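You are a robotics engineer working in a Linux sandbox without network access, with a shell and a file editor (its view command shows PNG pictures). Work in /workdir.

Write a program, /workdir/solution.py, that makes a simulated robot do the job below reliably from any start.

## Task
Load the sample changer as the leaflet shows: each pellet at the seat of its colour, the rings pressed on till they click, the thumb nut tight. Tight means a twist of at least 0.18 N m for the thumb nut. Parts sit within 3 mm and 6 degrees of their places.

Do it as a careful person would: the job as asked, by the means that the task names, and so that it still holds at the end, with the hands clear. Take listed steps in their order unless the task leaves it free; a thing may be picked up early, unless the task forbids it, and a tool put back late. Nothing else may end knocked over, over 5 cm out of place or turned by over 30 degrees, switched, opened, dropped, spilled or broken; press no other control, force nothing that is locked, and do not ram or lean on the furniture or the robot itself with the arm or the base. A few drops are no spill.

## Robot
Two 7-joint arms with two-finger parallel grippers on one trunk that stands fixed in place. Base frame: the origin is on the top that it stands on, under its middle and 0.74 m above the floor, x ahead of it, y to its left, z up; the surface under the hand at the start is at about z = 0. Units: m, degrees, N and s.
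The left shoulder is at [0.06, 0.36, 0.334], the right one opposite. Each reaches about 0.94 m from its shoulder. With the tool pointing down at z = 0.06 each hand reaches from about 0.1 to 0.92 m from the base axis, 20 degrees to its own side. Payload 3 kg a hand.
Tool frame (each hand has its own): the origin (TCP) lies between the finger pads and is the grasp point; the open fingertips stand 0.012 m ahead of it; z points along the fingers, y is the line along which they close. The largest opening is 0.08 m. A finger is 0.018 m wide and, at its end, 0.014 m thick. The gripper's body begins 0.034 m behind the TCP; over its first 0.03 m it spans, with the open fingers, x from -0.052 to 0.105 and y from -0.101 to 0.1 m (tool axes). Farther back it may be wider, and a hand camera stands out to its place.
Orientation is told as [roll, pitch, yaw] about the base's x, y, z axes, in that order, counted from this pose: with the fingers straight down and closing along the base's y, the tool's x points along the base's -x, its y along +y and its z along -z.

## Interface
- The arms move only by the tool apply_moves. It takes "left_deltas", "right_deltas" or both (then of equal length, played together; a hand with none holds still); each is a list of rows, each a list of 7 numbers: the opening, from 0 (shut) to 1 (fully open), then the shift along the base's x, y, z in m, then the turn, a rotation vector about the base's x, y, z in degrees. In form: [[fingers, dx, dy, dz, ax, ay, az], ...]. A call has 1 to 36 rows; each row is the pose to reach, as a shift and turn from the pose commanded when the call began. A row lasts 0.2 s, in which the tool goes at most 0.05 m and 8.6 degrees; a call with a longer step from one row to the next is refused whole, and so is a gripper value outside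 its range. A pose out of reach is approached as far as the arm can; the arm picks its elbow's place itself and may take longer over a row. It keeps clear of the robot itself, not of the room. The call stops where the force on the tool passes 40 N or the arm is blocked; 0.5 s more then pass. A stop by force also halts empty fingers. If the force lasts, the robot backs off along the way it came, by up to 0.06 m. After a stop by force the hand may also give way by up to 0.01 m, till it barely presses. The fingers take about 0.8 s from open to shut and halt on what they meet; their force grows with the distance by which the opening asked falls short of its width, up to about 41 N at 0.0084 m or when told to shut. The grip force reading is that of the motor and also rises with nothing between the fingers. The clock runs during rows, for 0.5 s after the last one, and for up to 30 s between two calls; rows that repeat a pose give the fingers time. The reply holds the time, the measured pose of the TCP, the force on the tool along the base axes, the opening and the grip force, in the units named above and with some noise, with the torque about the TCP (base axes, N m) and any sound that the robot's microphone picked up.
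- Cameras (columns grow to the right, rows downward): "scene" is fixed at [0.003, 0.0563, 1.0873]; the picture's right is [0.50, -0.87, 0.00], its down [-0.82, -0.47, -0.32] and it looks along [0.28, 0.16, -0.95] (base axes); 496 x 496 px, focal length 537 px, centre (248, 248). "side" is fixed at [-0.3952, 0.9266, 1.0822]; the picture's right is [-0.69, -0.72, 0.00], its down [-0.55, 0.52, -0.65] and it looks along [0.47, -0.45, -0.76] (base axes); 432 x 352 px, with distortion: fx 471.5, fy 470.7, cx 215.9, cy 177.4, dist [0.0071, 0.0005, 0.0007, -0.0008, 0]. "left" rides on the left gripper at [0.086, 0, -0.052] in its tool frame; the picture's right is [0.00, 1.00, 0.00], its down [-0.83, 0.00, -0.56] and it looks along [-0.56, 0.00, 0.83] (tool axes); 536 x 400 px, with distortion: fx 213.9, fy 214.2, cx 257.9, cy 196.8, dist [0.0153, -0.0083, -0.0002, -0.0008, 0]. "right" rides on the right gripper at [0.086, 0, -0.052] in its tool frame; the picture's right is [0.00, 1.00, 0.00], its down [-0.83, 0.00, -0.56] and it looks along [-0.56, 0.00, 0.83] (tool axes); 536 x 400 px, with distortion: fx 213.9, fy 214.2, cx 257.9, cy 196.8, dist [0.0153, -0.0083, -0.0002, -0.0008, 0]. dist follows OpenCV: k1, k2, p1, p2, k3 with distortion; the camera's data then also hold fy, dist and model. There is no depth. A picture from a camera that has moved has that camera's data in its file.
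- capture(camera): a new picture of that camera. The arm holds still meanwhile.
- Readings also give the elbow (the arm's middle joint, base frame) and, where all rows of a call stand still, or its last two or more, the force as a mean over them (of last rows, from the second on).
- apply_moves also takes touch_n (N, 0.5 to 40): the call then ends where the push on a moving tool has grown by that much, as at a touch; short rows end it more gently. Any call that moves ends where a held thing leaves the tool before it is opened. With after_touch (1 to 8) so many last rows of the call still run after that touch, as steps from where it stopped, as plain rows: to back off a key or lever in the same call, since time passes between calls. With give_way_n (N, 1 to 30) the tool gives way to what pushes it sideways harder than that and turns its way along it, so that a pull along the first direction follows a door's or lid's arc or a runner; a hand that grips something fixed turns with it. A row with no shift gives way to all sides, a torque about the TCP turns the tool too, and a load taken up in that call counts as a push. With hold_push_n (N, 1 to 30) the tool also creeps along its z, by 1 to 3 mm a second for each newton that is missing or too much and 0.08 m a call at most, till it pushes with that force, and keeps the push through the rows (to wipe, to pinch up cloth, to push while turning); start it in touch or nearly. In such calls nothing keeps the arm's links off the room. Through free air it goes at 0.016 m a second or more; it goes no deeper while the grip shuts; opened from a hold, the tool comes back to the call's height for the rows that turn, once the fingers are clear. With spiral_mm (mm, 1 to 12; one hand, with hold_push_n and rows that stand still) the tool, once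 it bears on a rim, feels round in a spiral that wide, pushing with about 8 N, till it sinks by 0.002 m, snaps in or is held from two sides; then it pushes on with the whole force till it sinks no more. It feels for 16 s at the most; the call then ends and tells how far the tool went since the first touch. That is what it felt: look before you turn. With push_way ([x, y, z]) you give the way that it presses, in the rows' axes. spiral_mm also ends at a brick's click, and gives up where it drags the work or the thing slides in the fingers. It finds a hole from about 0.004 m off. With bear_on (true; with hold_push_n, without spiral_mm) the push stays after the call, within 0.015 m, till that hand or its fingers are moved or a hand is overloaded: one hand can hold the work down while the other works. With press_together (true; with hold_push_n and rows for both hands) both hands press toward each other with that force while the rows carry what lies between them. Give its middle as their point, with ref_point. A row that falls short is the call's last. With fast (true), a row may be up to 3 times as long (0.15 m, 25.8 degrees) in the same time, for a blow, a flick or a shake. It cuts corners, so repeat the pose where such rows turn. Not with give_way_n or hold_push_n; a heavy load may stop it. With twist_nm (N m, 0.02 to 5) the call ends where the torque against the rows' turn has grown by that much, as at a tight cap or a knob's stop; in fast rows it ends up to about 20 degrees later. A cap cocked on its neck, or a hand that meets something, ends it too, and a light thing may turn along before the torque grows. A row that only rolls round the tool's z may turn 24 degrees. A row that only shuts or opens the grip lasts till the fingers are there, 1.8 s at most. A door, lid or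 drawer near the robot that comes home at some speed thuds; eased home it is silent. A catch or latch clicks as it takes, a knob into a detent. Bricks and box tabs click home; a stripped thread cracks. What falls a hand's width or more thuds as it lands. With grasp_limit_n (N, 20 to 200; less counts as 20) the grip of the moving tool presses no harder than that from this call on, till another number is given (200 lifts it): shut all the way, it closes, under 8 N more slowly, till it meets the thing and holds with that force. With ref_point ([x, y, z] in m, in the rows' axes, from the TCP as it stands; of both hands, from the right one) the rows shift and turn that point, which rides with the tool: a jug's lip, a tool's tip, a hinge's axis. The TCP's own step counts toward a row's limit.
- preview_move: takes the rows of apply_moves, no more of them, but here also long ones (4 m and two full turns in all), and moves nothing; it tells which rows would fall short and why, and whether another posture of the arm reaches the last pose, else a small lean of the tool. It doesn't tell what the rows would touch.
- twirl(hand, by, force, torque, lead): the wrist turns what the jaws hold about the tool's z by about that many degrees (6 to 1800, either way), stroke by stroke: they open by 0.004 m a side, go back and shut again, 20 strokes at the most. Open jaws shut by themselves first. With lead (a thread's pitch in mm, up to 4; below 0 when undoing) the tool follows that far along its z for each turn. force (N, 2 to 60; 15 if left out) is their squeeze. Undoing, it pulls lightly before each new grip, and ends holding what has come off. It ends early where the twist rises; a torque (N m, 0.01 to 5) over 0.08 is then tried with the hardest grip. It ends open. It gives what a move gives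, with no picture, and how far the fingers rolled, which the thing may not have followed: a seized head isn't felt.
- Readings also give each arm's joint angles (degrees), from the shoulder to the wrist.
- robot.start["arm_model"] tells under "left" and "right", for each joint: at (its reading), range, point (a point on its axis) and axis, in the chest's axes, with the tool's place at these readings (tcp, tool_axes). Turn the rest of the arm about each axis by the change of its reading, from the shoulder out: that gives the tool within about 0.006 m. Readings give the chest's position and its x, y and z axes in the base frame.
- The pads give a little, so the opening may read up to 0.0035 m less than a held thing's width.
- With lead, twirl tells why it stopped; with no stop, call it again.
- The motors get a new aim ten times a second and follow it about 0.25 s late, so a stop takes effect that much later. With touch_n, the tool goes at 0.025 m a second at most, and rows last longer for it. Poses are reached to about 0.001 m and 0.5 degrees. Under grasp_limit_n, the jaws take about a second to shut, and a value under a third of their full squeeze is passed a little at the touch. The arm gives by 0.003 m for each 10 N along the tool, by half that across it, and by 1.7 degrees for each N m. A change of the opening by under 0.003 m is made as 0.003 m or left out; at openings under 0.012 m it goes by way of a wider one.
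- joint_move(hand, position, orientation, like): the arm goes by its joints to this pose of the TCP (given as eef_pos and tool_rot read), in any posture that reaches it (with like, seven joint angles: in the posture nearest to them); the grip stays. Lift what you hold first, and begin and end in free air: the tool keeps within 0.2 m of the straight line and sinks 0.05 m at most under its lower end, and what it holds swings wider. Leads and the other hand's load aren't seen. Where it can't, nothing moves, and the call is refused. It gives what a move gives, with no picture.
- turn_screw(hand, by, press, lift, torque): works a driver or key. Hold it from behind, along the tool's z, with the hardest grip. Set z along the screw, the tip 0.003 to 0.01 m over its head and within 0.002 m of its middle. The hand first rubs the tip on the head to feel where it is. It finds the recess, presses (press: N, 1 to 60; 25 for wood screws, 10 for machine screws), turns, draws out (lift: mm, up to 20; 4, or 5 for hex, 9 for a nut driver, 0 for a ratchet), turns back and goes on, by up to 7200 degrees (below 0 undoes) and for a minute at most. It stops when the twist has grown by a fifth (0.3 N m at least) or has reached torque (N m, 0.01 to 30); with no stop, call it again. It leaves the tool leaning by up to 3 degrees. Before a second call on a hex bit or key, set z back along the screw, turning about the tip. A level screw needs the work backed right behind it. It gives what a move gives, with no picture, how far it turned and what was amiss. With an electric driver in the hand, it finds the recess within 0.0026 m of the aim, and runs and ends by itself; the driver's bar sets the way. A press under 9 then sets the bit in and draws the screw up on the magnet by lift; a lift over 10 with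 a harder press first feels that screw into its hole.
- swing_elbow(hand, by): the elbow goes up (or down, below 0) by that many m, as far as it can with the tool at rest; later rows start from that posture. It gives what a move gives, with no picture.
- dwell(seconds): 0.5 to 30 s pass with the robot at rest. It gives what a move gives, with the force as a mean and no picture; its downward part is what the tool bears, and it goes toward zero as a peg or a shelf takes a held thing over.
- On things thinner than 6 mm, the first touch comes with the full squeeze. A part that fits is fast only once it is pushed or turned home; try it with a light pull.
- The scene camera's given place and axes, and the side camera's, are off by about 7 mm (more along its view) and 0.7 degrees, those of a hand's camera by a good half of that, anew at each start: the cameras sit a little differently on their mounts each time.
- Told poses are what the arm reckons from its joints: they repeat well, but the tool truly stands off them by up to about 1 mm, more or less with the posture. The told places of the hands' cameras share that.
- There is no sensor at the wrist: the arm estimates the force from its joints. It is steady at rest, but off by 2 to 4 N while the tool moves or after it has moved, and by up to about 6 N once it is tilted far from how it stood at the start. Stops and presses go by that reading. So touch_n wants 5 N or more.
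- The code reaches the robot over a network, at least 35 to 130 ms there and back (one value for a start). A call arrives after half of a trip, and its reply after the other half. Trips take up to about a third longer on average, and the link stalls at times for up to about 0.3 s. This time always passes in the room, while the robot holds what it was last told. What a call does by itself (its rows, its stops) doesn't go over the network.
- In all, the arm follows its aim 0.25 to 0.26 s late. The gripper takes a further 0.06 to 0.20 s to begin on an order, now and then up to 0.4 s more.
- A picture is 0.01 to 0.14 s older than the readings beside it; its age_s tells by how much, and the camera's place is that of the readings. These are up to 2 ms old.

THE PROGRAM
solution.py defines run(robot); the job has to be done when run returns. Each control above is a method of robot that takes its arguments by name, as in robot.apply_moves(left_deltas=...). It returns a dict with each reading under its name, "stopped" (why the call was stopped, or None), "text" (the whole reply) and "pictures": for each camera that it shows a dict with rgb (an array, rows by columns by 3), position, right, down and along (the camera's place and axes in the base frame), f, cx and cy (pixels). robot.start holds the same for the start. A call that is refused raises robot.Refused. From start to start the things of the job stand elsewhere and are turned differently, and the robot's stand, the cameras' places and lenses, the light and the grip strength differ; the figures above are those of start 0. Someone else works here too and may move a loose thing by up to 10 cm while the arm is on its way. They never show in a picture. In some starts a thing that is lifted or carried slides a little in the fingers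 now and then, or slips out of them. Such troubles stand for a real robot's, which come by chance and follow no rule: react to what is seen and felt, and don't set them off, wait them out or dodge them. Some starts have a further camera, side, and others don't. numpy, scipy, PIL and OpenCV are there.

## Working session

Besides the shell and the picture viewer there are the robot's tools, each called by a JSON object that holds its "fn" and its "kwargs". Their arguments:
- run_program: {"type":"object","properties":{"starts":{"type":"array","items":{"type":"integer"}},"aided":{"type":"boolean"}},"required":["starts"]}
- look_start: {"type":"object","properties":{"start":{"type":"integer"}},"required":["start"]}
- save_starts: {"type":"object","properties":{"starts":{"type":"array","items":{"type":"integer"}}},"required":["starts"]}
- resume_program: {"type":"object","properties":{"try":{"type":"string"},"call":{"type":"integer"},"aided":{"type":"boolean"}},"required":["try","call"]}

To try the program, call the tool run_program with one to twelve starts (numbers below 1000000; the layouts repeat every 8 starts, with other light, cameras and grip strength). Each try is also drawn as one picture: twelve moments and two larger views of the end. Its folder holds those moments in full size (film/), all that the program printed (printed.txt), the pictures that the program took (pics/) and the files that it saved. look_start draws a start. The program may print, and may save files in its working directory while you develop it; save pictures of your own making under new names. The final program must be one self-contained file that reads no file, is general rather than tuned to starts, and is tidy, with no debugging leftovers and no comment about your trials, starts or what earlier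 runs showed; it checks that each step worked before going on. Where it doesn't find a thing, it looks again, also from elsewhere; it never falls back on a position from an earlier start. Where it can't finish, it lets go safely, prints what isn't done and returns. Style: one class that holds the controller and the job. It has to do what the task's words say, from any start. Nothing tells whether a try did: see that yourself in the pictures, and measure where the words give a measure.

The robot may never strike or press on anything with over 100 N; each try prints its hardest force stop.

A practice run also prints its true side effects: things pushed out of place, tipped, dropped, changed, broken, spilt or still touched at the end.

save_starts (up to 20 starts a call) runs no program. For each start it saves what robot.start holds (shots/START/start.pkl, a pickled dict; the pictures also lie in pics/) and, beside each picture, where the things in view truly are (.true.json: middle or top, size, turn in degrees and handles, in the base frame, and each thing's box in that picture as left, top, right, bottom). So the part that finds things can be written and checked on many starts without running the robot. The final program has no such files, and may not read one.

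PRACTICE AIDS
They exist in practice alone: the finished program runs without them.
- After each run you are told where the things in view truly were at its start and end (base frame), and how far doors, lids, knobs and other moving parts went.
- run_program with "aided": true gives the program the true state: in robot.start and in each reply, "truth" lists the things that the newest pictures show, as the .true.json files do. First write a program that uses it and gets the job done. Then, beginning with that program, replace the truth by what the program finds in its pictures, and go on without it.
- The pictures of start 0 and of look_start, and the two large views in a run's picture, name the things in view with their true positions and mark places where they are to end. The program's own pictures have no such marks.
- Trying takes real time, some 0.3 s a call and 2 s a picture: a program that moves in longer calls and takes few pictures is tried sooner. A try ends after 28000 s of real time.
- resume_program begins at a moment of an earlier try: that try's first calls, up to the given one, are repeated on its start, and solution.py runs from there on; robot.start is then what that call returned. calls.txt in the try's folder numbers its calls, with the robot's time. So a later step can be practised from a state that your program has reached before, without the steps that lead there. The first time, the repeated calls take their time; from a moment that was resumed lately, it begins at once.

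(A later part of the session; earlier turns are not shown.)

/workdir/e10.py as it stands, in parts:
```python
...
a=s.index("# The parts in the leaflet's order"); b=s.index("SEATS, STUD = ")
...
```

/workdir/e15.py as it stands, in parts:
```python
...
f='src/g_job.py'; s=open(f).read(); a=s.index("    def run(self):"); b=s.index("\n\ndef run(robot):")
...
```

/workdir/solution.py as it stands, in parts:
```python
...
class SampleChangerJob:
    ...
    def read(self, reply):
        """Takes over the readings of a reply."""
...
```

{"fn": "run_program", "kwargs": {"starts": [3000,3001,3002,3003,3004,3005,3006,3007,3008,3009,3013,3014]}}

```text
start 3000: the program ran to its end; ended at 1230 s after 577 calls; force stops 0; side effects: none; picture: runs/043_start3000/film.png
truly, at the start (base frame, m): sample changer middle [0.237, 0.25, 0.046], turned -103.0 degrees; sample cup middle [0.214, 0.411, 0.01], turned -94.0 degrees; blue pellet middle [0.404, 0.387, 0.012], turned -91.0 degrees; sample cup middle [0.136, 0.476, 0.01], turned -80.0 degrees; red pellet middle [0.397, 0.558, 0.012], turned -91.0 degrees; sample cup middle [0.295, 0.576, 0.01], turned -92.0 degrees; green pellet middle [0.395, 0.33, 0.012], turned -91.0 degrees; sample cup middle [0.336, 0.642, 0.01], turned -117.0 degrees; yellow pellet middle [0.405, 0.501, 0.012], turned -91.0 degrees; sample cup middle [0.243, 0.707, 0.01], turned -108.0 degrees; purple pellet middle [0.396, 0.444, 0.012], turned -91.0 degrees; white spacer middle [0.416, 0.149, 0.017], turned -103.0 degrees; dust cover middle [0.425, -0.055, 0.009], turned -74.0 degrees; snap ring middle [0.088, 0.202, 0.008], turned 167.0 degrees; snap ring middle [0.26, -0.012, 0.008], turned -179.0 degrees; snap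 ring middle [0.085, 0.046, 0.008], turned 169.0 degrees
truly, at the end (base frame, m): sample changer middle [0.237, 0.25, 0.046], turned -103.0 degrees; sample cup middle [0.206, 0.198, 0.04], turned -158.0 degrees; blue pellet middle [0.178, 0.263, 0.052], turned 19.0 degrees; sample cup middle [0.178, 0.264, 0.04], turned 156.0 degrees; red pellet middle [0.205, 0.198, 0.052], turned 164.0 degrees; sample cup middle [0.232, 0.31, 0.04], turned -103.0 degrees; green pellet middle [0.277, 0.203, 0.052], turned -99.0 degrees; sample cup middle [0.277, 0.204, 0.04], turned -29.0 degrees; yellow pellet middle [0.293, 0.274, 0.052], turned 156.0 degrees; sample cup middle [0.293, 0.273, 0.04], turned -23.0 degrees; purple pellet middle [0.232, 0.31, 0.052], turned 137.0 degrees; white spacer middle [0.237, 0.25, 0.047], turned -36.0 degrees; dust cover middle [0.237, 0.25, 0.073], turned -33.0 degrees; snap ring middle [0.277, 0.204, 0.052], turned 131.0 degrees; snap ring middle [0.293, 0.273, 0.052], turned -179.0 degrees; snap ring middle [0.206, 0.198, 0.052], turned 133.0 degrees
The sample changer is loaded and the thumb nut is tight.

start 3001: the program ran to its end; ended at 1158 s after 565 calls; force stops 0; side effects: none; picture: runs/043_start3001/film.png
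truly, at the start (base frame, m): sample changer middle [0.3, -0.263, 0.046], turned -59.0 degrees; sample cup middle [0.135, -0.211, 0.01], turned -50.0 degrees; blue pellet middle [0.262, 0.008, 0.012], turned -43.0 degrees; sample cup middle [0.136, -0.039, 0.01], turned -31.0 degrees; red pellet middle [0.131, 0.118, 0.012], turned -43.0 degrees; sample cup middle [0.076, -0.122, 0.01], turned -68.0 degrees; green pellet middle [0.298, -0.037, 0.012], turned -43.0 degrees; sample cup middle [0.024, -0.193, 0.01], turned -48.0 degrees; yellow pellet middle [0.178, 0.085, 0.012], turned -43.0 degrees; sample cup middle [-0.055, -0.071, 0.01], turned -56.0 degrees; purple pellet middle [0.214, 0.04, 0.012], turned -43.0 degrees; white spacer middle [0.457, -0.324, 0.017], turned -50.0 degrees; dust cover middle [0.601, -0.368, 0.009], turned -36.0 degrees; snap ring middle [0.332, -0.446, 0.008], turned -132.0 degrees; snap ring middle [0.433, -0.453, 0.008], turned -155.0 degrees; snap ring middle [0.467, -0.554, 0.008], turned -157.0 degrees
truly, at the end (base frame, m): sample changer middle [0.3, -0.263, 0.046], turned -59.0 degrees; sample cup middle [0.254, -0.223, 0.04], turned -31.0 degrees; blue pellet middle [0.247, -0.294, 0.052], turned -161.0 degrees; sample cup middle [0.313, -0.323, 0.04], turned 115.0 degrees; red pellet middle [0.313, -0.323, 0.052], turned 175.0 degrees; sample cup middle [0.324, -0.207, 0.04], turned -11.0 degrees; green pellet middle [0.361, -0.269, 0.052], turned -48.0 degrees; sample cup middle [0.247, -0.295, 0.04], turned -49.0 degrees; yellow pellet middle [0.324, -0.206, 0.052], turned -83.0 degrees; sample cup middle [0.361, -0.269, 0.04], turned 103.0 degrees; purple pellet middle [0.254, -0.223, 0.052], turned -49.0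 degrees; white spacer middle [0.3, -0.264, 0.047], turned -58.0 degrees; dust cover middle [0.3, -0.263, 0.073], turned -158.0 degrees; snap ring middle [0.247, -0.295, 0.052], turned -75.0 degrees; snap ring middle [0.313, -0.323, 0.052], turned 80.0 degrees; snap ring middle [0.254, -0.223, 0.052], turned 93.0 degrees
The sample changer is loaded and the thumb nut is tight.

start 3002: the program ran to its end; ended at 1075 s after 543 calls; force stops 0; side effects: none; picture: runs/043_start3002/film.png
truly, at the start (base frame, m): sample changer middle [0.345, 0.223, 0.046], turned -144.0 degrees; sample cup middle [0.279, 0.385, 0.01], turned -133.0 degrees; blue pellet middle [0.555, 0.409, 0.012], turned -142.0 degrees; sample cup middle [0.351, 0.442, 0.01], turned -100.0 degrees; red pellet middle [0.685, 0.52, 0.012], turned -142.0 degrees; sample cup middle [0.458, 0.541, 0.01], turned -124.0 degrees; green pellet middle [0.505, 0.38, 0.012], turned -142.0 degrees; sample cup middle [0.469, 0.46, 0.01], turned -114.0 degrees; yellow pellet middle [0.645, 0.479, 0.012], turned -142.0 degrees; sample cup middle [0.548, 0.665, 0.01], turned -141.0 degrees; purple pellet middle [0.595, 0.45, 0.012], turned -142.0 degrees; white spacer middle [0.283, 0.095, 0.017], turned -148.0 degrees; dust cover middle [0.176, -0.028, 0.009], turned -135.0 degrees; snap ring middle [0.148, 0.212, 0.008], turned 163.0 degrees; snap ring middle [0.228, 0.133, 0.008], turned 149.0 degrees; snap ring middle [0.096, 0.124, 0.008], turned 114.0 degrees
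truly, at the end (base frame, m): sample changer middle [0.344, 0.224, 0.046], turned -144.0 degrees; sample cup middle [0.309, 0.273, 0.04], turned 179.0 degrees; blue pellet middle [0.31, 0.274, 0.052], turned -75.0 degrees; sample cup middle [0.38, 0.273, 0.04], turned -123.0 degrees; red pellet middle [0.286, 0.205, 0.052], turned -24.0 degrees; sample cup middle [0.286, 0.205, 0.04], turned 57.0 degrees; green pellet middle [0.344, 0.163, 0.052], turned 117.0 degrees; sample cup middle [0.344, 0.163, 0.04], turned -179.0 degrees; yellow pellet middle [0.402, 0.204, 0.052], turned 174.0 degrees; sample cup middle [0.402, 0.204, 0.04], turned 155.0 degrees; purple pellet middle [0.38, 0.273, 0.052], turned -162.0 degrees; white spacer middle [0.344, 0.224, 0.047], turned -147.0 degrees; dust cover middle [0.345, 0.224, 0.073], turned -142.0 degrees; snap ring middle [0.286, 0.205, 0.052], turned 139.0 degrees; snap ring middle [0.38, 0.273, 0.052], turned 153.0 degrees; snap ring middle [0.309, 0.273, 0.052], turned 70.0 degrees
The sample changer is loaded and the thumb nut is tight.

start 3003: the program ran to its end; ended at 1157 s after 563 calls; force stops 0; side effects: none; picture: runs/043_start3003/film.png
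truly, at the start (base frame, m): sample changer middle [0.348, 0.215, 0.046], turned -120.0 degrees; sample cup middle [0.28, 0.397, 0.01], turned -170.0 degrees; blue pellet middle [0.537, 0.409, 0.012], turned -142.0 degrees; sample cup middle [0.368, 0.418, 0.01], turned -110.0 degrees; red pellet middle [0.667, 0.52, 0.012], turned -142.0 degrees; sample cup middle [0.427, 0.513, 0.01], turned -105.0 degrees; green pellet middle [0.487, 0.38, 0.012], turned -142.0 degrees; sample cup middle [0.479, 0.578, 0.01], turned -146.0 degrees; yellow pellet middle [0.627, 0.478, 0.012], turned -142.0 degrees; sample cup middle [0.557, 0.664, 0.01], turned -112.0 degrees; purple pellet middle [0.577, 0.45, 0.012], turned -142.0 degrees; white spacer middle [0.301, 0.054, 0.017], turned -119.0 degrees; dust cover middle [0.244, -0.068, 0.009], turned -134.0 degrees; snap ring middle [0.202, 0.324, 0.008], turned 155.0 degrees; snap ring middle [0.186, 0.132, 0.008], turned 100.0 degrees; snap ring middle [0.008, 0.15, 0.008], turned 147.0 degrees
truly, at the end (base frame, m): sample changer middle [0.419, 0.27, 0.046], turned -116.0 degrees; sample cup middle [0.363, 0.297, 0.04], turned -179.0 degrees; blue pellet middle [0.364, 0.296, 0.052], turned -88.0 degrees; sample cup middle [0.377, 0.226, 0.04], turned -151.0 degrees; red pellet middle [0.377, 0.226, 0.052], turned 147.0 degrees; sample cup middle [0.427, 0.33, 0.04], turned -149.0 degrees; green pellet middle [0.447, 0.216, 0.052], turned -164.0 degrees; sample cup middle [0.479, 0.281, 0.04], turned 156.0 degrees; yellow pellet middle [0.479, 0.281, 0.052], turned -166.0 degrees; sample cup middle [0.447, 0.217, 0.04], turned 173.0 degrees; purple pellet middle [0.427, 0.33, 0.052], turned -157.0 degrees; white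 spacer middle [0.418, 0.271, 0.047], turned -119.0 degrees; dust cover middle [0.418, 0.271, 0.073], turned -135.0 degrees; snap ring middle [0.363, 0.297, 0.052], turned 26.0 degrees; snap ring middle [0.377, 0.226, 0.052], turned 109.0 degrees; snap ring middle [0.447, 0.217, 0.052], turned 56.0 degrees
The sample changer is loaded and the thumb nut is tight.

start 3004: the program ran to its end; ended at 1114 s after 564 calls; force stops 0; side effects: none; picture: runs/043_start3004/film.png
truly, at the start (base frame, m): sample changer middle [0.348, 0.238, 0.046], turned -139.0 degrees; sample cup middle [0.324, 0.447, 0.01], turned -103.0 degrees; blue pellet middle [0.55, 0.386, 0.012], turned -129.0 degrees; sample cup middle [0.435, 0.411, 0.01], turned -136.0 degrees; red pellet middle [0.652, 0.523, 0.012], turned -129.0 degrees; sample cup middle [0.418, 0.55, 0.01], turned -113.0 degrees; green pellet middle [0.508, 0.346, 0.012], turned -129.0 degrees; sample cup middle [0.5, 0.589, 0.01], turned -120.0 degrees; yellow pellet middle [0.622, 0.474, 0.012], turned -129.0 degrees; sample cup middle [0.604, 0.604, 0.01], turned -123.0 degrees; purple pellet middle [0.58, 0.435, 0.012], turned -129.0 degrees; white spacer middle [0.264, 0.087, 0.017], turned -128.0 degrees; dust cover middle [0.18, -0.031, 0.009], turned -138.0 degrees; snap ring middle [0.134, 0.221, 0.008], turned 154.0 degrees; snap ring middle [0.228, 0.156, 0.008], turned 127.0 degrees; snap ring middle [0.042, 0.201, 0.008], turned 149.0 degrees
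truly, at the end (base frame, m): sample changer middle [0.347, 0.239, 0.046], turned -139.0 degrees; sample cup middle [0.306, 0.286, 0.04], turned -140.0 degrees; blue pellet middle [0.306, 0.286, 0.052], turned 4.0 degrees; sample cup middle [0.406, 0.226, 0.04], turned -162.0 degrees; red pellet middle [0.291, 0.216, 0.052], turned -12.0 degrees; sample cup middle [0.351, 0.178, 0.04], turned -179.0 degrees; green pellet middle [0.351, 0.178, 0.052], turned -94.0 degrees; sample cup middle [0.379, 0.29, 0.04], turned -121.0 degrees; yellow pellet middle [0.406, 0.226, 0.052], turned -150.0 degrees; sample cup middle [0.291, 0.215, 0.04], turned 34.0 degrees; purple pellet middle [0.379, 0.29, 0.052], turned -117.0 degrees; white spacer middle [0.347, 0.239, 0.047], turned -128.0 degrees; dust cover middle [0.347, 0.239, 0.073], turned -144.0 degrees; snap ring middle [0.406, 0.226, 0.052], turned 76.0 degrees; snap ring middle [0.351, 0.178, 0.052], turned 116.0 degrees; snap ring middle [0.379, 0.29, 0.052], turned 160.0 degrees
The sample changer is loaded and the thumb nut is tight.

start 3005: the program ran to its end; ended at 1252 s after 567 calls; force stops 0; side effects: none; picture: runs/043_start3005/film.png
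truly, at the start (base frame, m): sample changer middle [0.335, -0.251, 0.046], turned -47.0 degrees; sample cup middle [0.149, -0.243, 0.01], turned -61.0 degrees; blue pellet middle [0.206, 0.034, 0.012], turned -27.0 degrees; sample cup middle [0.099, -0.168, 0.01], turned -22.0 degrees; red pellet middle [0.05, 0.105, 0.012], turned -27.0 degrees; sample cup middle [0.088, -0.058, 0.01], turned -13.0 degrees; green pellet middle [0.254, 0.001, 0.012], turned -27.0 degrees; sample cup middle [-0.014, -0.136, 0.01], turned -18.0 degrees; yellow pellet middle [0.105, 0.086, 0.012], turned -27.0 degrees; sample cup middle [-0.072, -0.08, 0.01], turned -75.0 degrees; purple pellet middle [0.152, 0.053, 0.012], turned -27.0 degrees; white spacer middle [0.524, -0.278, 0.017], turned -67.0 degrees; dust cover middle [0.61, -0.383, 0.009], turned -43.0 degrees; snap ring middle [0.463, -0.342, 0.008], turned -148.0 degrees; snap ring middle [0.323, -0.455, 0.008], turned -109.0 degrees; snap ring middle [0.426, -0.489, 0.008], turned -123.0 degrees
truly, at the end (base frame, m): sample changer middle [0.335, -0.25, 0.046], turned -47.0 degrees; sample cup middle [0.281, -0.22, 0.04], turned -37.0 degrees; blue pellet middle [0.29, -0.291, 0.052], turned -20.0 degrees; sample cup middle [0.361, -0.305, 0.04], turned 27.0 degrees; red pellet middle [0.361, -0.305, 0.052], turned 103.0 degrees; green pellet middle [0.395, -0.242, 0.052], turned -27.0 degrees; sample cup middle [0.29, -0.291, 0.04], turned 63.0 degrees; yellow pellet middle [0.345, -0.191, 0.052], turned 153.0 degrees; sample cup middle [0.395, -0.242, 0.04], turned 96.0 degrees; purple pellet middle [0.281, -0.221, 0.052], turned -23.0 degrees; white spacer middle [0.335, -0.25, 0.047], turned -78.0 degrees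; dust cover middle [0.334, -0.25, 0.073], turned -65.0 degrees; snap ring middle [0.361, -0.305, 0.052], turned -124.0 degrees; snap ring middle [0.29, -0.291, 0.052], turned -79.0 degrees; snap ring middle [0.395, -0.242, 0.052], turned -66.0 degrees; snap ring middle [0.281, -0.22, 0.052], turned -146.0 degrees
The sample changer is loaded and the thumb nut is tight.

start 3006: the program ran to its end; ended at 1422 s after 696 calls; force stops 0; side effects: none; picture: runs/043_start3006/film.png
truly, at the start (base frame, m): sample changer middle [0.296, 0.249, 0.046], turned -131.0 degrees; sample cup middle [0.464, 0.345, 0.01], turned -169.0 degrees; blue pellet middle [0.533, 0.243, 0.012], turned -135.0 degrees; sample cup middle [0.388, 0.384, 0.01], turned -155.0 degrees; red pellet middle [0.647, 0.37, 0.012], turned -135.0 degrees; sample cup middle [0.315, 0.51, 0.01], turned -135.0 degrees; green pellet middle [0.487, 0.208, 0.012], turned -135.0 degrees; sample cup middle [0.409, 0.556, 0.01], turned -150.0 degrees; yellow pellet middle [0.613, 0.324, 0.012], turned -135.0 degrees; sample cup middle [0.503, 0.668, 0.01], turned -112.0 degrees; purple pellet middle [0.567, 0.289, 0.012], turned -135.0 degrees; white spacer middle [0.214, 0.13, 0.017], turned -130.0 degrees; dust cover middle [0.238, -0.098, 0.009], turned -111.0 degrees; snap ring middle [0.182, 0.334, 0.008], turned 119.0 degrees; snap ring middle [0.113, 0.196, 0.008], turned 161.0 degrees; snap ring middle [0.123, 0.099, 0.008], turned 165.0 degrees
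truly, at the end (base frame, m): sample changer middle [0.303, 0.245, 0.046], turned -122.0 degrees; sample cup middle [0.325, 0.189, 0.04], turned 169.0 degrees; blue pellet middle [0.252, 0.277, 0.052], turned -129.0 degrees; sample cup middle [0.256, 0.206, 0.04], turned 137.0 degrees; red pellet middle [0.257, 0.206, 0.052], turned 56.0 degrees; sample cup middle [0.317, 0.304, 0.04], turned 165.0 degrees; green pellet middle [0.325, 0.189, 0.052], turned -125.0 degrees; sample cup middle [0.252, 0.277, 0.04], turned -8.0 degrees; yellow pellet middle [0.363, 0.249, 0.052], turned 151.0 degrees; sample cup middle [0.363, 0.249, 0.04], turned 49.0 degrees; purple pellet middle [0.317, 0.304, 0.052], turned 48.0 degrees; white spacer middle [0.303, 0.245, 0.047], turned -134.0 degrees; dust cover middle [0.303, 0.245, 0.073], turned -100.0 degrees; snap ring middle [0.252, 0.277, 0.052], turned -160.0 degrees; snap ring middle [0.256, 0.206, 0.052], turned 134.0 degrees; snap ring middle [0.317, 0.304, 0.052], turned -154.0 degrees
Setback: the cup slipped out of the fingers.
The sample changer is loaded and the thumb nut is tight.

start 3007: the program ran to its end; ended at 1171 s after 554 calls; force stops 1, the hardest at 42 N; side effects: none; picture: runs/043_start3007/film.png
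truly, at the start (base frame, m): sample changer middle [0.348, 0.199, 0.046], turned -141.0 degrees; sample cup middle [0.255, 0.374, 0.01], turned -160.0 degrees; blue pellet middle [0.513, 0.342, 0.012], turned -151.0 degrees; sample cup middle [0.41, 0.447, 0.01], turned -167.0 degrees; red pellet middle [0.658, 0.433, 0.012], turned -151.0 degrees; sample cup middle [0.362, 0.541, 0.01], turned -122.0 degrees; green pellet middle [0.46, 0.321, 0.012], turned -151.0 degrees; sample cup middle [0.531, 0.533, 0.01], turned -110.0 degrees; yellow pellet middle [0.613, 0.398, 0.012], turned -151.0 degrees; sample cup middle [0.598, 0.591, 0.01], turned -100.0 degrees; purple pellet middle [0.559, 0.377, 0.012], turned -151.0 degrees; white spacer middle [0.218, 0.14, 0.017], turned -150.0 degrees; dust cover middle [0.268, -0.038, 0.009], turned -135.0 degrees; snap ring middle [0.148, 0.251, 0.008], turned 173.0 degrees; snap ring middle [0.16, 0.105, 0.008], turned 113.0 degrees; snap ring middle [0.128, 0.007, 0.008], turned 143.0 degrees
truly, at the end (base frame, m): sample changer middle [0.348, 0.199, 0.046], turned -141.0 degrees; sample cup middle [0.31, 0.246, 0.04], turned -160.0 degrees; blue pellet middle [0.309, 0.246, 0.052], turned -2.0 degrees; sample cup middle [0.292, 0.178, 0.04], turned 129.0 degrees; red pellet middle [0.292, 0.178, 0.052], turned 115.0 degrees; sample cup middle [0.382, 0.25, 0.04], turned -157.0 degrees; green pellet middle [0.351, 0.139, 0.052], turned 178.0 degrees; sample cup middle [0.351, 0.139, 0.04], turned -175.0 degrees; yellow pellet middle [0.407, 0.184, 0.052], turned -177.0 degrees; sample cup middle [0.407, 0.184, 0.04], turned -159.0 degrees; purple pellet middle [0.382, 0.25, 0.052], turned 119.0 degrees; white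 spacer middle [0.348, 0.199, 0.047], turned -160.0 degrees; dust cover middle [0.349, 0.2, 0.073], turned -130.0 degrees; snap ring middle [0.407, 0.184, 0.052], turned 162.0 degrees; snap ring middle [0.382, 0.25, 0.052], turned 104.0 degrees; snap ring middle [0.351, 0.139, 0.052], turned 74.0 degrees
The sample changer is loaded and the thumb nut is tight.

start 3008: the program ran to its end; ended at 1176 s after 551 calls; force stops 2, the hardest at 40 N; side effects: none; picture: runs/043_start3008/film.png
truly, at the start (base frame, m): sample changer middle [0.237, 0.25, 0.046], turned -103.0 degrees; sample cup middle [0.214, 0.411, 0.01], turned -94.0 degrees; blue pellet middle [0.403, 0.387, 0.012], turned -91.0 degrees; sample cup middle [0.136, 0.476, 0.01], turned -80.0 degrees; red pellet middle [0.397, 0.558, 0.012], turned -91.0 degrees; sample cup middle [0.295, 0.576, 0.01], turned -92.0 degrees; green pellet middle [0.395, 0.33, 0.012], turned -91.0 degrees; sample cup middle [0.336, 0.642, 0.01], turned -117.0 degrees; yellow pellet middle [0.405, 0.501, 0.012], turned -91.0 degrees; sample cup middle [0.243, 0.707, 0.01], turned -108.0 degrees; purple pellet middle [0.396, 0.444, 0.012], turned -91.0 degrees; white spacer middle [0.415, 0.15, 0.017], turned -102.0 degrees; dust cover middle [0.425, -0.055, 0.009], turned -74.0 degrees; snap ring middle [0.088, 0.202, 0.008], turned 167.0 degrees; snap ring middle [0.26, -0.012, 0.008], turned -179.0 degrees; snap ring middle [0.085, 0.046, 0.008], turned 169.0 degrees
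truly, at the end (base frame, m): sample changer middle [0.237, 0.25, 0.046], turned -103.0 degrees; sample cup middle [0.233, 0.311, 0.04], turned -103.0 degrees; blue pellet middle [0.178, 0.264, 0.052], turned -18.0 degrees; sample cup middle [0.177, 0.264, 0.04], turned 144.0 degrees; red pellet middle [0.205, 0.197, 0.052], turned -31.0 degrees; sample cup middle [0.206, 0.197, 0.04], turned -152.0 degrees; green pellet middle [0.277, 0.204, 0.052], turned -94.0 degrees; sample cup middle [0.277, 0.203, 0.04], turned -39.0 degrees; yellow pellet middle [0.294, 0.274, 0.052], turned 157.0 degrees; sample cup middle [0.293, 0.273, 0.04], turned -49.0 degrees; purple pellet middle [0.233, 0.311, 0.052], turned 149.0 degrees; white spacer middle [0.237, 0.25, 0.047], turned -36.0 degrees; dust cover middle [0.237, 0.25, 0.073], turned -33.0 degrees; snap ring middle [0.233, 0.311, 0.052], turned -131.0 degrees; snap ring middle [0.293, 0.273, 0.052], turned 179.0 degrees; snap ring middle [0.277, 0.203, 0.052], turned 134.0 degrees
The sample changer is loaded and the thumb nut is tight.

start 3009: the program ran to its end; ended at 1273 s after 621 calls; force stops 0; side effects: none; picture: runs/043_start3009/film.png
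truly, at the start (base frame, m): sample changer middle [0.3, -0.263, 0.046], turned -59.0 degrees; sample cup middle [0.135, -0.211, 0.01], turned -50.0 degrees; blue pellet middle [0.262, 0.008, 0.012], turned -43.0 degrees; sample cup middle [0.136, -0.039, 0.01], turned -31.0 degrees; red pellet middle [0.131, 0.118, 0.012], turned -43.0 degrees; sample cup middle [0.076, -0.122, 0.01], turned -68.0 degrees; green pellet middle [0.298, -0.037, 0.012], turned -43.0 degrees; sample cup middle [0.024, -0.193, 0.01], turned -48.0 degrees; yellow pellet middle [0.178, 0.085, 0.012], turned -43.0 degrees; sample cup middle [-0.055, -0.071, 0.01], turned -56.0 degrees; purple pellet middle [0.214, 0.04, 0.012], turned -43.0 degrees; white spacer middle [0.457, -0.324, 0.017], turned -50.0 degrees; dust cover middle [0.601, -0.368, 0.009], turned -36.0 degrees; snap ring middle [0.332, -0.446, 0.008], turned -132.0 degrees; snap ring middle [0.433, -0.453, 0.008], turned -155.0 degrees; snap ring middle [0.467, -0.554, 0.008], turned -157.0 degrees
truly, at the end (base frame, m): sample changer middle [0.3, -0.264, 0.046], turned -59.0 degrees; sample cup middle [0.254, -0.223, 0.04], turned -31.0 degrees; blue pellet middle [0.248, -0.295, 0.052], turned -160.0 degrees; sample cup middle [0.248, -0.295, 0.04], turned 88.0 degrees; red pellet middle [0.314, -0.323, 0.052], turned -172.0 degrees; sample cup middle [0.324, -0.208, 0.04], turned 2.0 degrees; green pellet middle [0.361, -0.269, 0.052], turned -48.0 degrees; sample cup middle [0.314, -0.323, 0.04], turned -28.0 degrees; yellow pellet middle [0.325, -0.208, 0.052], turned 108.0 degrees; sample cup middle [0.361, -0.269, 0.04], turned 124.0 degrees; purple pellet middle [0.254, -0.223, 0.052], turned -51.0 degrees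; white spacer middle [0.3, -0.264, 0.047], turned -59.0 degrees; dust cover middle [0.301, -0.263, 0.073], turned -159.0 degrees; snap ring middle [0.248, -0.295, 0.052], turned 117.0 degrees; snap ring middle [0.254, -0.223, 0.052], turned 112.0 degrees; snap ring middle [0.324, -0.208, 0.052], turned -160.0 degrees
Setback: the nut slipped out of the fingers.
The sample changer is loaded and the thumb nut is tight.

start 3013: the program ran to its end; ended at 1264 s after 598 calls; force stops 0; side effects: none; picture: runs/043_start3013/film.png
truly, at the start (base frame, m): sample changer middle [0.335, -0.251, 0.046], turned -47.0 degrees; sample cup middle [0.149, -0.243, 0.01], turned -61.0 degrees; blue pellet middle [0.206, 0.034, 0.012], turned -27.0 degrees; sample cup middle [0.099, -0.168, 0.01], turned -22.0 degrees; red pellet middle [0.05, 0.105, 0.012], turned -27.0 degrees; sample cup middle [0.088, -0.058, 0.01], turned -13.0 degrees; green pellet middle [0.254, 0.001, 0.012], turned -27.0 degrees; sample cup middle [-0.014, -0.136, 0.01], turned -18.0 degrees; yellow pellet middle [0.105, 0.086, 0.012], turned -27.0 degrees; sample cup middle [-0.072, -0.08, 0.01], turned -75.0 degrees; purple pellet middle [0.152, 0.053, 0.012], turned -27.0 degrees; white spacer middle [0.524, -0.278, 0.017], turned -67.0 degrees; dust cover middle [0.61, -0.383, 0.009], turned -43.0 degrees; snap ring middle [0.463, -0.342, 0.008], turned -148.0 degrees; snap ring middle [0.323, -0.455, 0.008], turned -109.0 degrees; snap ring middle [0.426, -0.489, 0.008], turned -123.0 degrees
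truly, at the end (base frame, m): sample changer middle [0.335, -0.251, 0.046], turned -47.0 degrees; sample cup middle [0.283, -0.22, 0.04], turned -40.0 degrees; blue pellet middle [0.291, -0.292, 0.052], turned -20.0 degrees; sample cup middle [0.29, -0.292, 0.04], turned 8.0 degrees; red pellet middle [0.361, -0.306, 0.052], turned 91.0 degrees; sample cup middle [0.361, -0.306, 0.04], turned -13.0 degrees; green pellet middle [0.396, -0.244, 0.052], turned -27.0 degrees; sample cup middle [0.347, -0.191, 0.04], turned 43.0 degrees; yellow pellet middle [0.347, -0.191, 0.052], turned 151.0 degrees; sample cup middle [0.396, -0.244, 0.04], turned 98.0 degrees; purple pellet middle [0.283, -0.22, 0.052], turned -23.0 degrees; white spacer middle [0.336, -0.251, 0.047], turned -78.0 degrees; dust cover middle [0.335, -0.251, 0.073], turned -65.0 degrees; snap ring middle [0.283, -0.22, 0.052], turned 124.0 degrees; snap ring middle [0.29, -0.292, 0.052], turned -56.0 degrees; snap ring middle [0.361, -0.306, 0.052], turned -140.0 degrees
Setback: the cup slipped out of the fingers.
The sample changer is loaded and the thumb nut is tight.

start 3014: the program ran to its end; ended at 1223 s after 617 calls; force stops 0; side effects: none; picture: runs/043_start3014/film.png
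truly, at the start (base frame, m): sample changer middle [0.296, 0.249, 0.046], turned -131.0 degrees; sample cup middle [0.464, 0.345, 0.01], turned -169.0 degrees; blue pellet middle [0.533, 0.243, 0.012], turned -135.0 degrees; sample cup middle [0.388, 0.384, 0.01], turned -155.0 degrees; red pellet middle [0.647, 0.37, 0.012], turned -135.0 degrees; sample cup middle [0.315, 0.51, 0.01], turned -135.0 degrees; green pellet middle [0.487, 0.208, 0.012], turned -135.0 degrees; sample cup middle [0.409, 0.556, 0.01], turned -150.0 degrees; yellow pellet middle [0.613, 0.324, 0.012], turned -135.0 degrees; sample cup middle [0.503, 0.668, 0.01], turned -112.0 degrees; purple pellet middle [0.567, 0.289, 0.012], turned -135.0 degrees; white spacer middle [0.214, 0.13, 0.017], turned -130.0 degrees; dust cover middle [0.238, -0.098, 0.009], turned -111.0 degrees; snap ring middle [0.182, 0.334, 0.008], turned 119.0 degrees; snap ring middle [0.113, 0.196, 0.008], turned 161.0 degrees; snap ring middle [0.123, 0.099, 0.008], turned 165.0 degrees
truly, at the end (base frame, m): sample changer middle [0.302, 0.245, 0.046], turned -130.0 degrees; sample cup middle [0.324, 0.302, 0.04], turned 38.0 degrees; blue pellet middle [0.255, 0.284, 0.052], turned -91.0 degrees; sample cup middle [0.25, 0.212, 0.04], turned -27.0 degrees; red pellet middle [0.25, 0.213, 0.052], turned 50.0 degrees; sample cup middle [0.255, 0.284, 0.04], turned -143.0 degrees; green pellet middle [0.317, 0.187, 0.052], turned -123.0 degrees; sample cup middle [0.317, 0.187, 0.04], turned -177.0 degrees; yellow pellet middle [0.362, 0.243, 0.052], turned -119.0 degrees; sample cup middle [0.362, 0.242, 0.04], turned -130.0 degrees; purple pellet middle [0.324, 0.302, 0.052], turned 64.0 degrees; white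 spacer middle [0.302, 0.246, 0.047], turned -134.0 degrees; dust cover middle [0.301, 0.245, 0.073], turned -99.0 degrees; snap ring middle [0.25, 0.212, 0.052], turned 122.0 degrees; snap ring middle [0.324, 0.302, 0.052], turned 145.0 degrees; snap ring middle [0.255, 0.284, 0.052], turned 150.0 degrees
Setback: the ring isn't where it was seen.
The sample changer is loaded and the thumb nut is tight.
```

```bash
cd /workdir && cmp solution.py tmp/final_v3.py && cmp solution.py runs/043_start3000/solution.py && cat > t56.py <<'E'
import glob,cv2,numpy as np,json
C={3000:(.237,.25),3001:(.3,-.263),3002:(.344,.224),3003:(.419,.27),3004:(.347,.239),3005:(.335,-.25),3006:(.303,.245),3007:(.348,.199),3008:(.237,.25),3009:(.3,-.264),3013:(.335,-.251),3014:(.302,.245)}
ims=[]
for s,c in C.items():
    fs=sorted(glob.glob(f'runs/043_start{s}/pics/*.png'),key=lambda f:int(f.split('/')[-1].split('_')[0]))
    im=cv2.resize(cv2.imread(fs[-1]),(402,300),interpolation=cv2.INTER_AREA); cv2.putText(im,str(s),(5,20),0,.7,(0,255,255),2); ims.append(im)
    calls=open(f'runs/043_start{s}/calls.txt').read()
    print(s,'twirls',calls.count('twirl'),repr(open(f'runs/043_start{s}/printed.txt').read()))
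cv2.imwrite('tmp/a.png',np.vstack([np.hstack(ims[i:i+4]) for i in range(0,12,4)]))
E
rm -f tmp/a.png; python t56.py
```

```text
3000 twirls 8 'The sample changer is loaded and the thumb nut is tight.\n'
3001 twirls 8 'The sample changer is loaded and the thumb nut is tight.\n'
3002 twirls 8 'The sample changer is loaded and the thumb nut is tight.\n'
3003 twirls 10 'The sample changer is loaded and the thumb nut is tight.\n'
3004 twirls 10 'The sample changer is loaded and the thumb nut is tight.\n'
3005 twirls 18 'The sample changer is loaded and the thumb nut is tight.\n'
3006 twirls 10 'Setback: the cup slipped out of the fingers.\nThe sample changer is loaded and the thumb nut is tight.\n'
3007 twirls 15 'The sample changer is loaded and the thumb nut is tight.\n'
3008 twirls 12 'The sample changer is loaded and the thumb nut is tight.\n'
3009 twirls 10 'Setback: the nut slipped out of the fingers.\nThe sample changer is loaded and the thumb nut is tight.\n'
3013 twirls 10 'Setback: the cup slipped out of the fingers.\nThe sample changer is loaded and the thumb nut is tight.\n'
3014 twirls 10 "Setback: the ring isn't where it was seen.\nThe sample changer is loaded and the thumb nut is tight.\n"
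```

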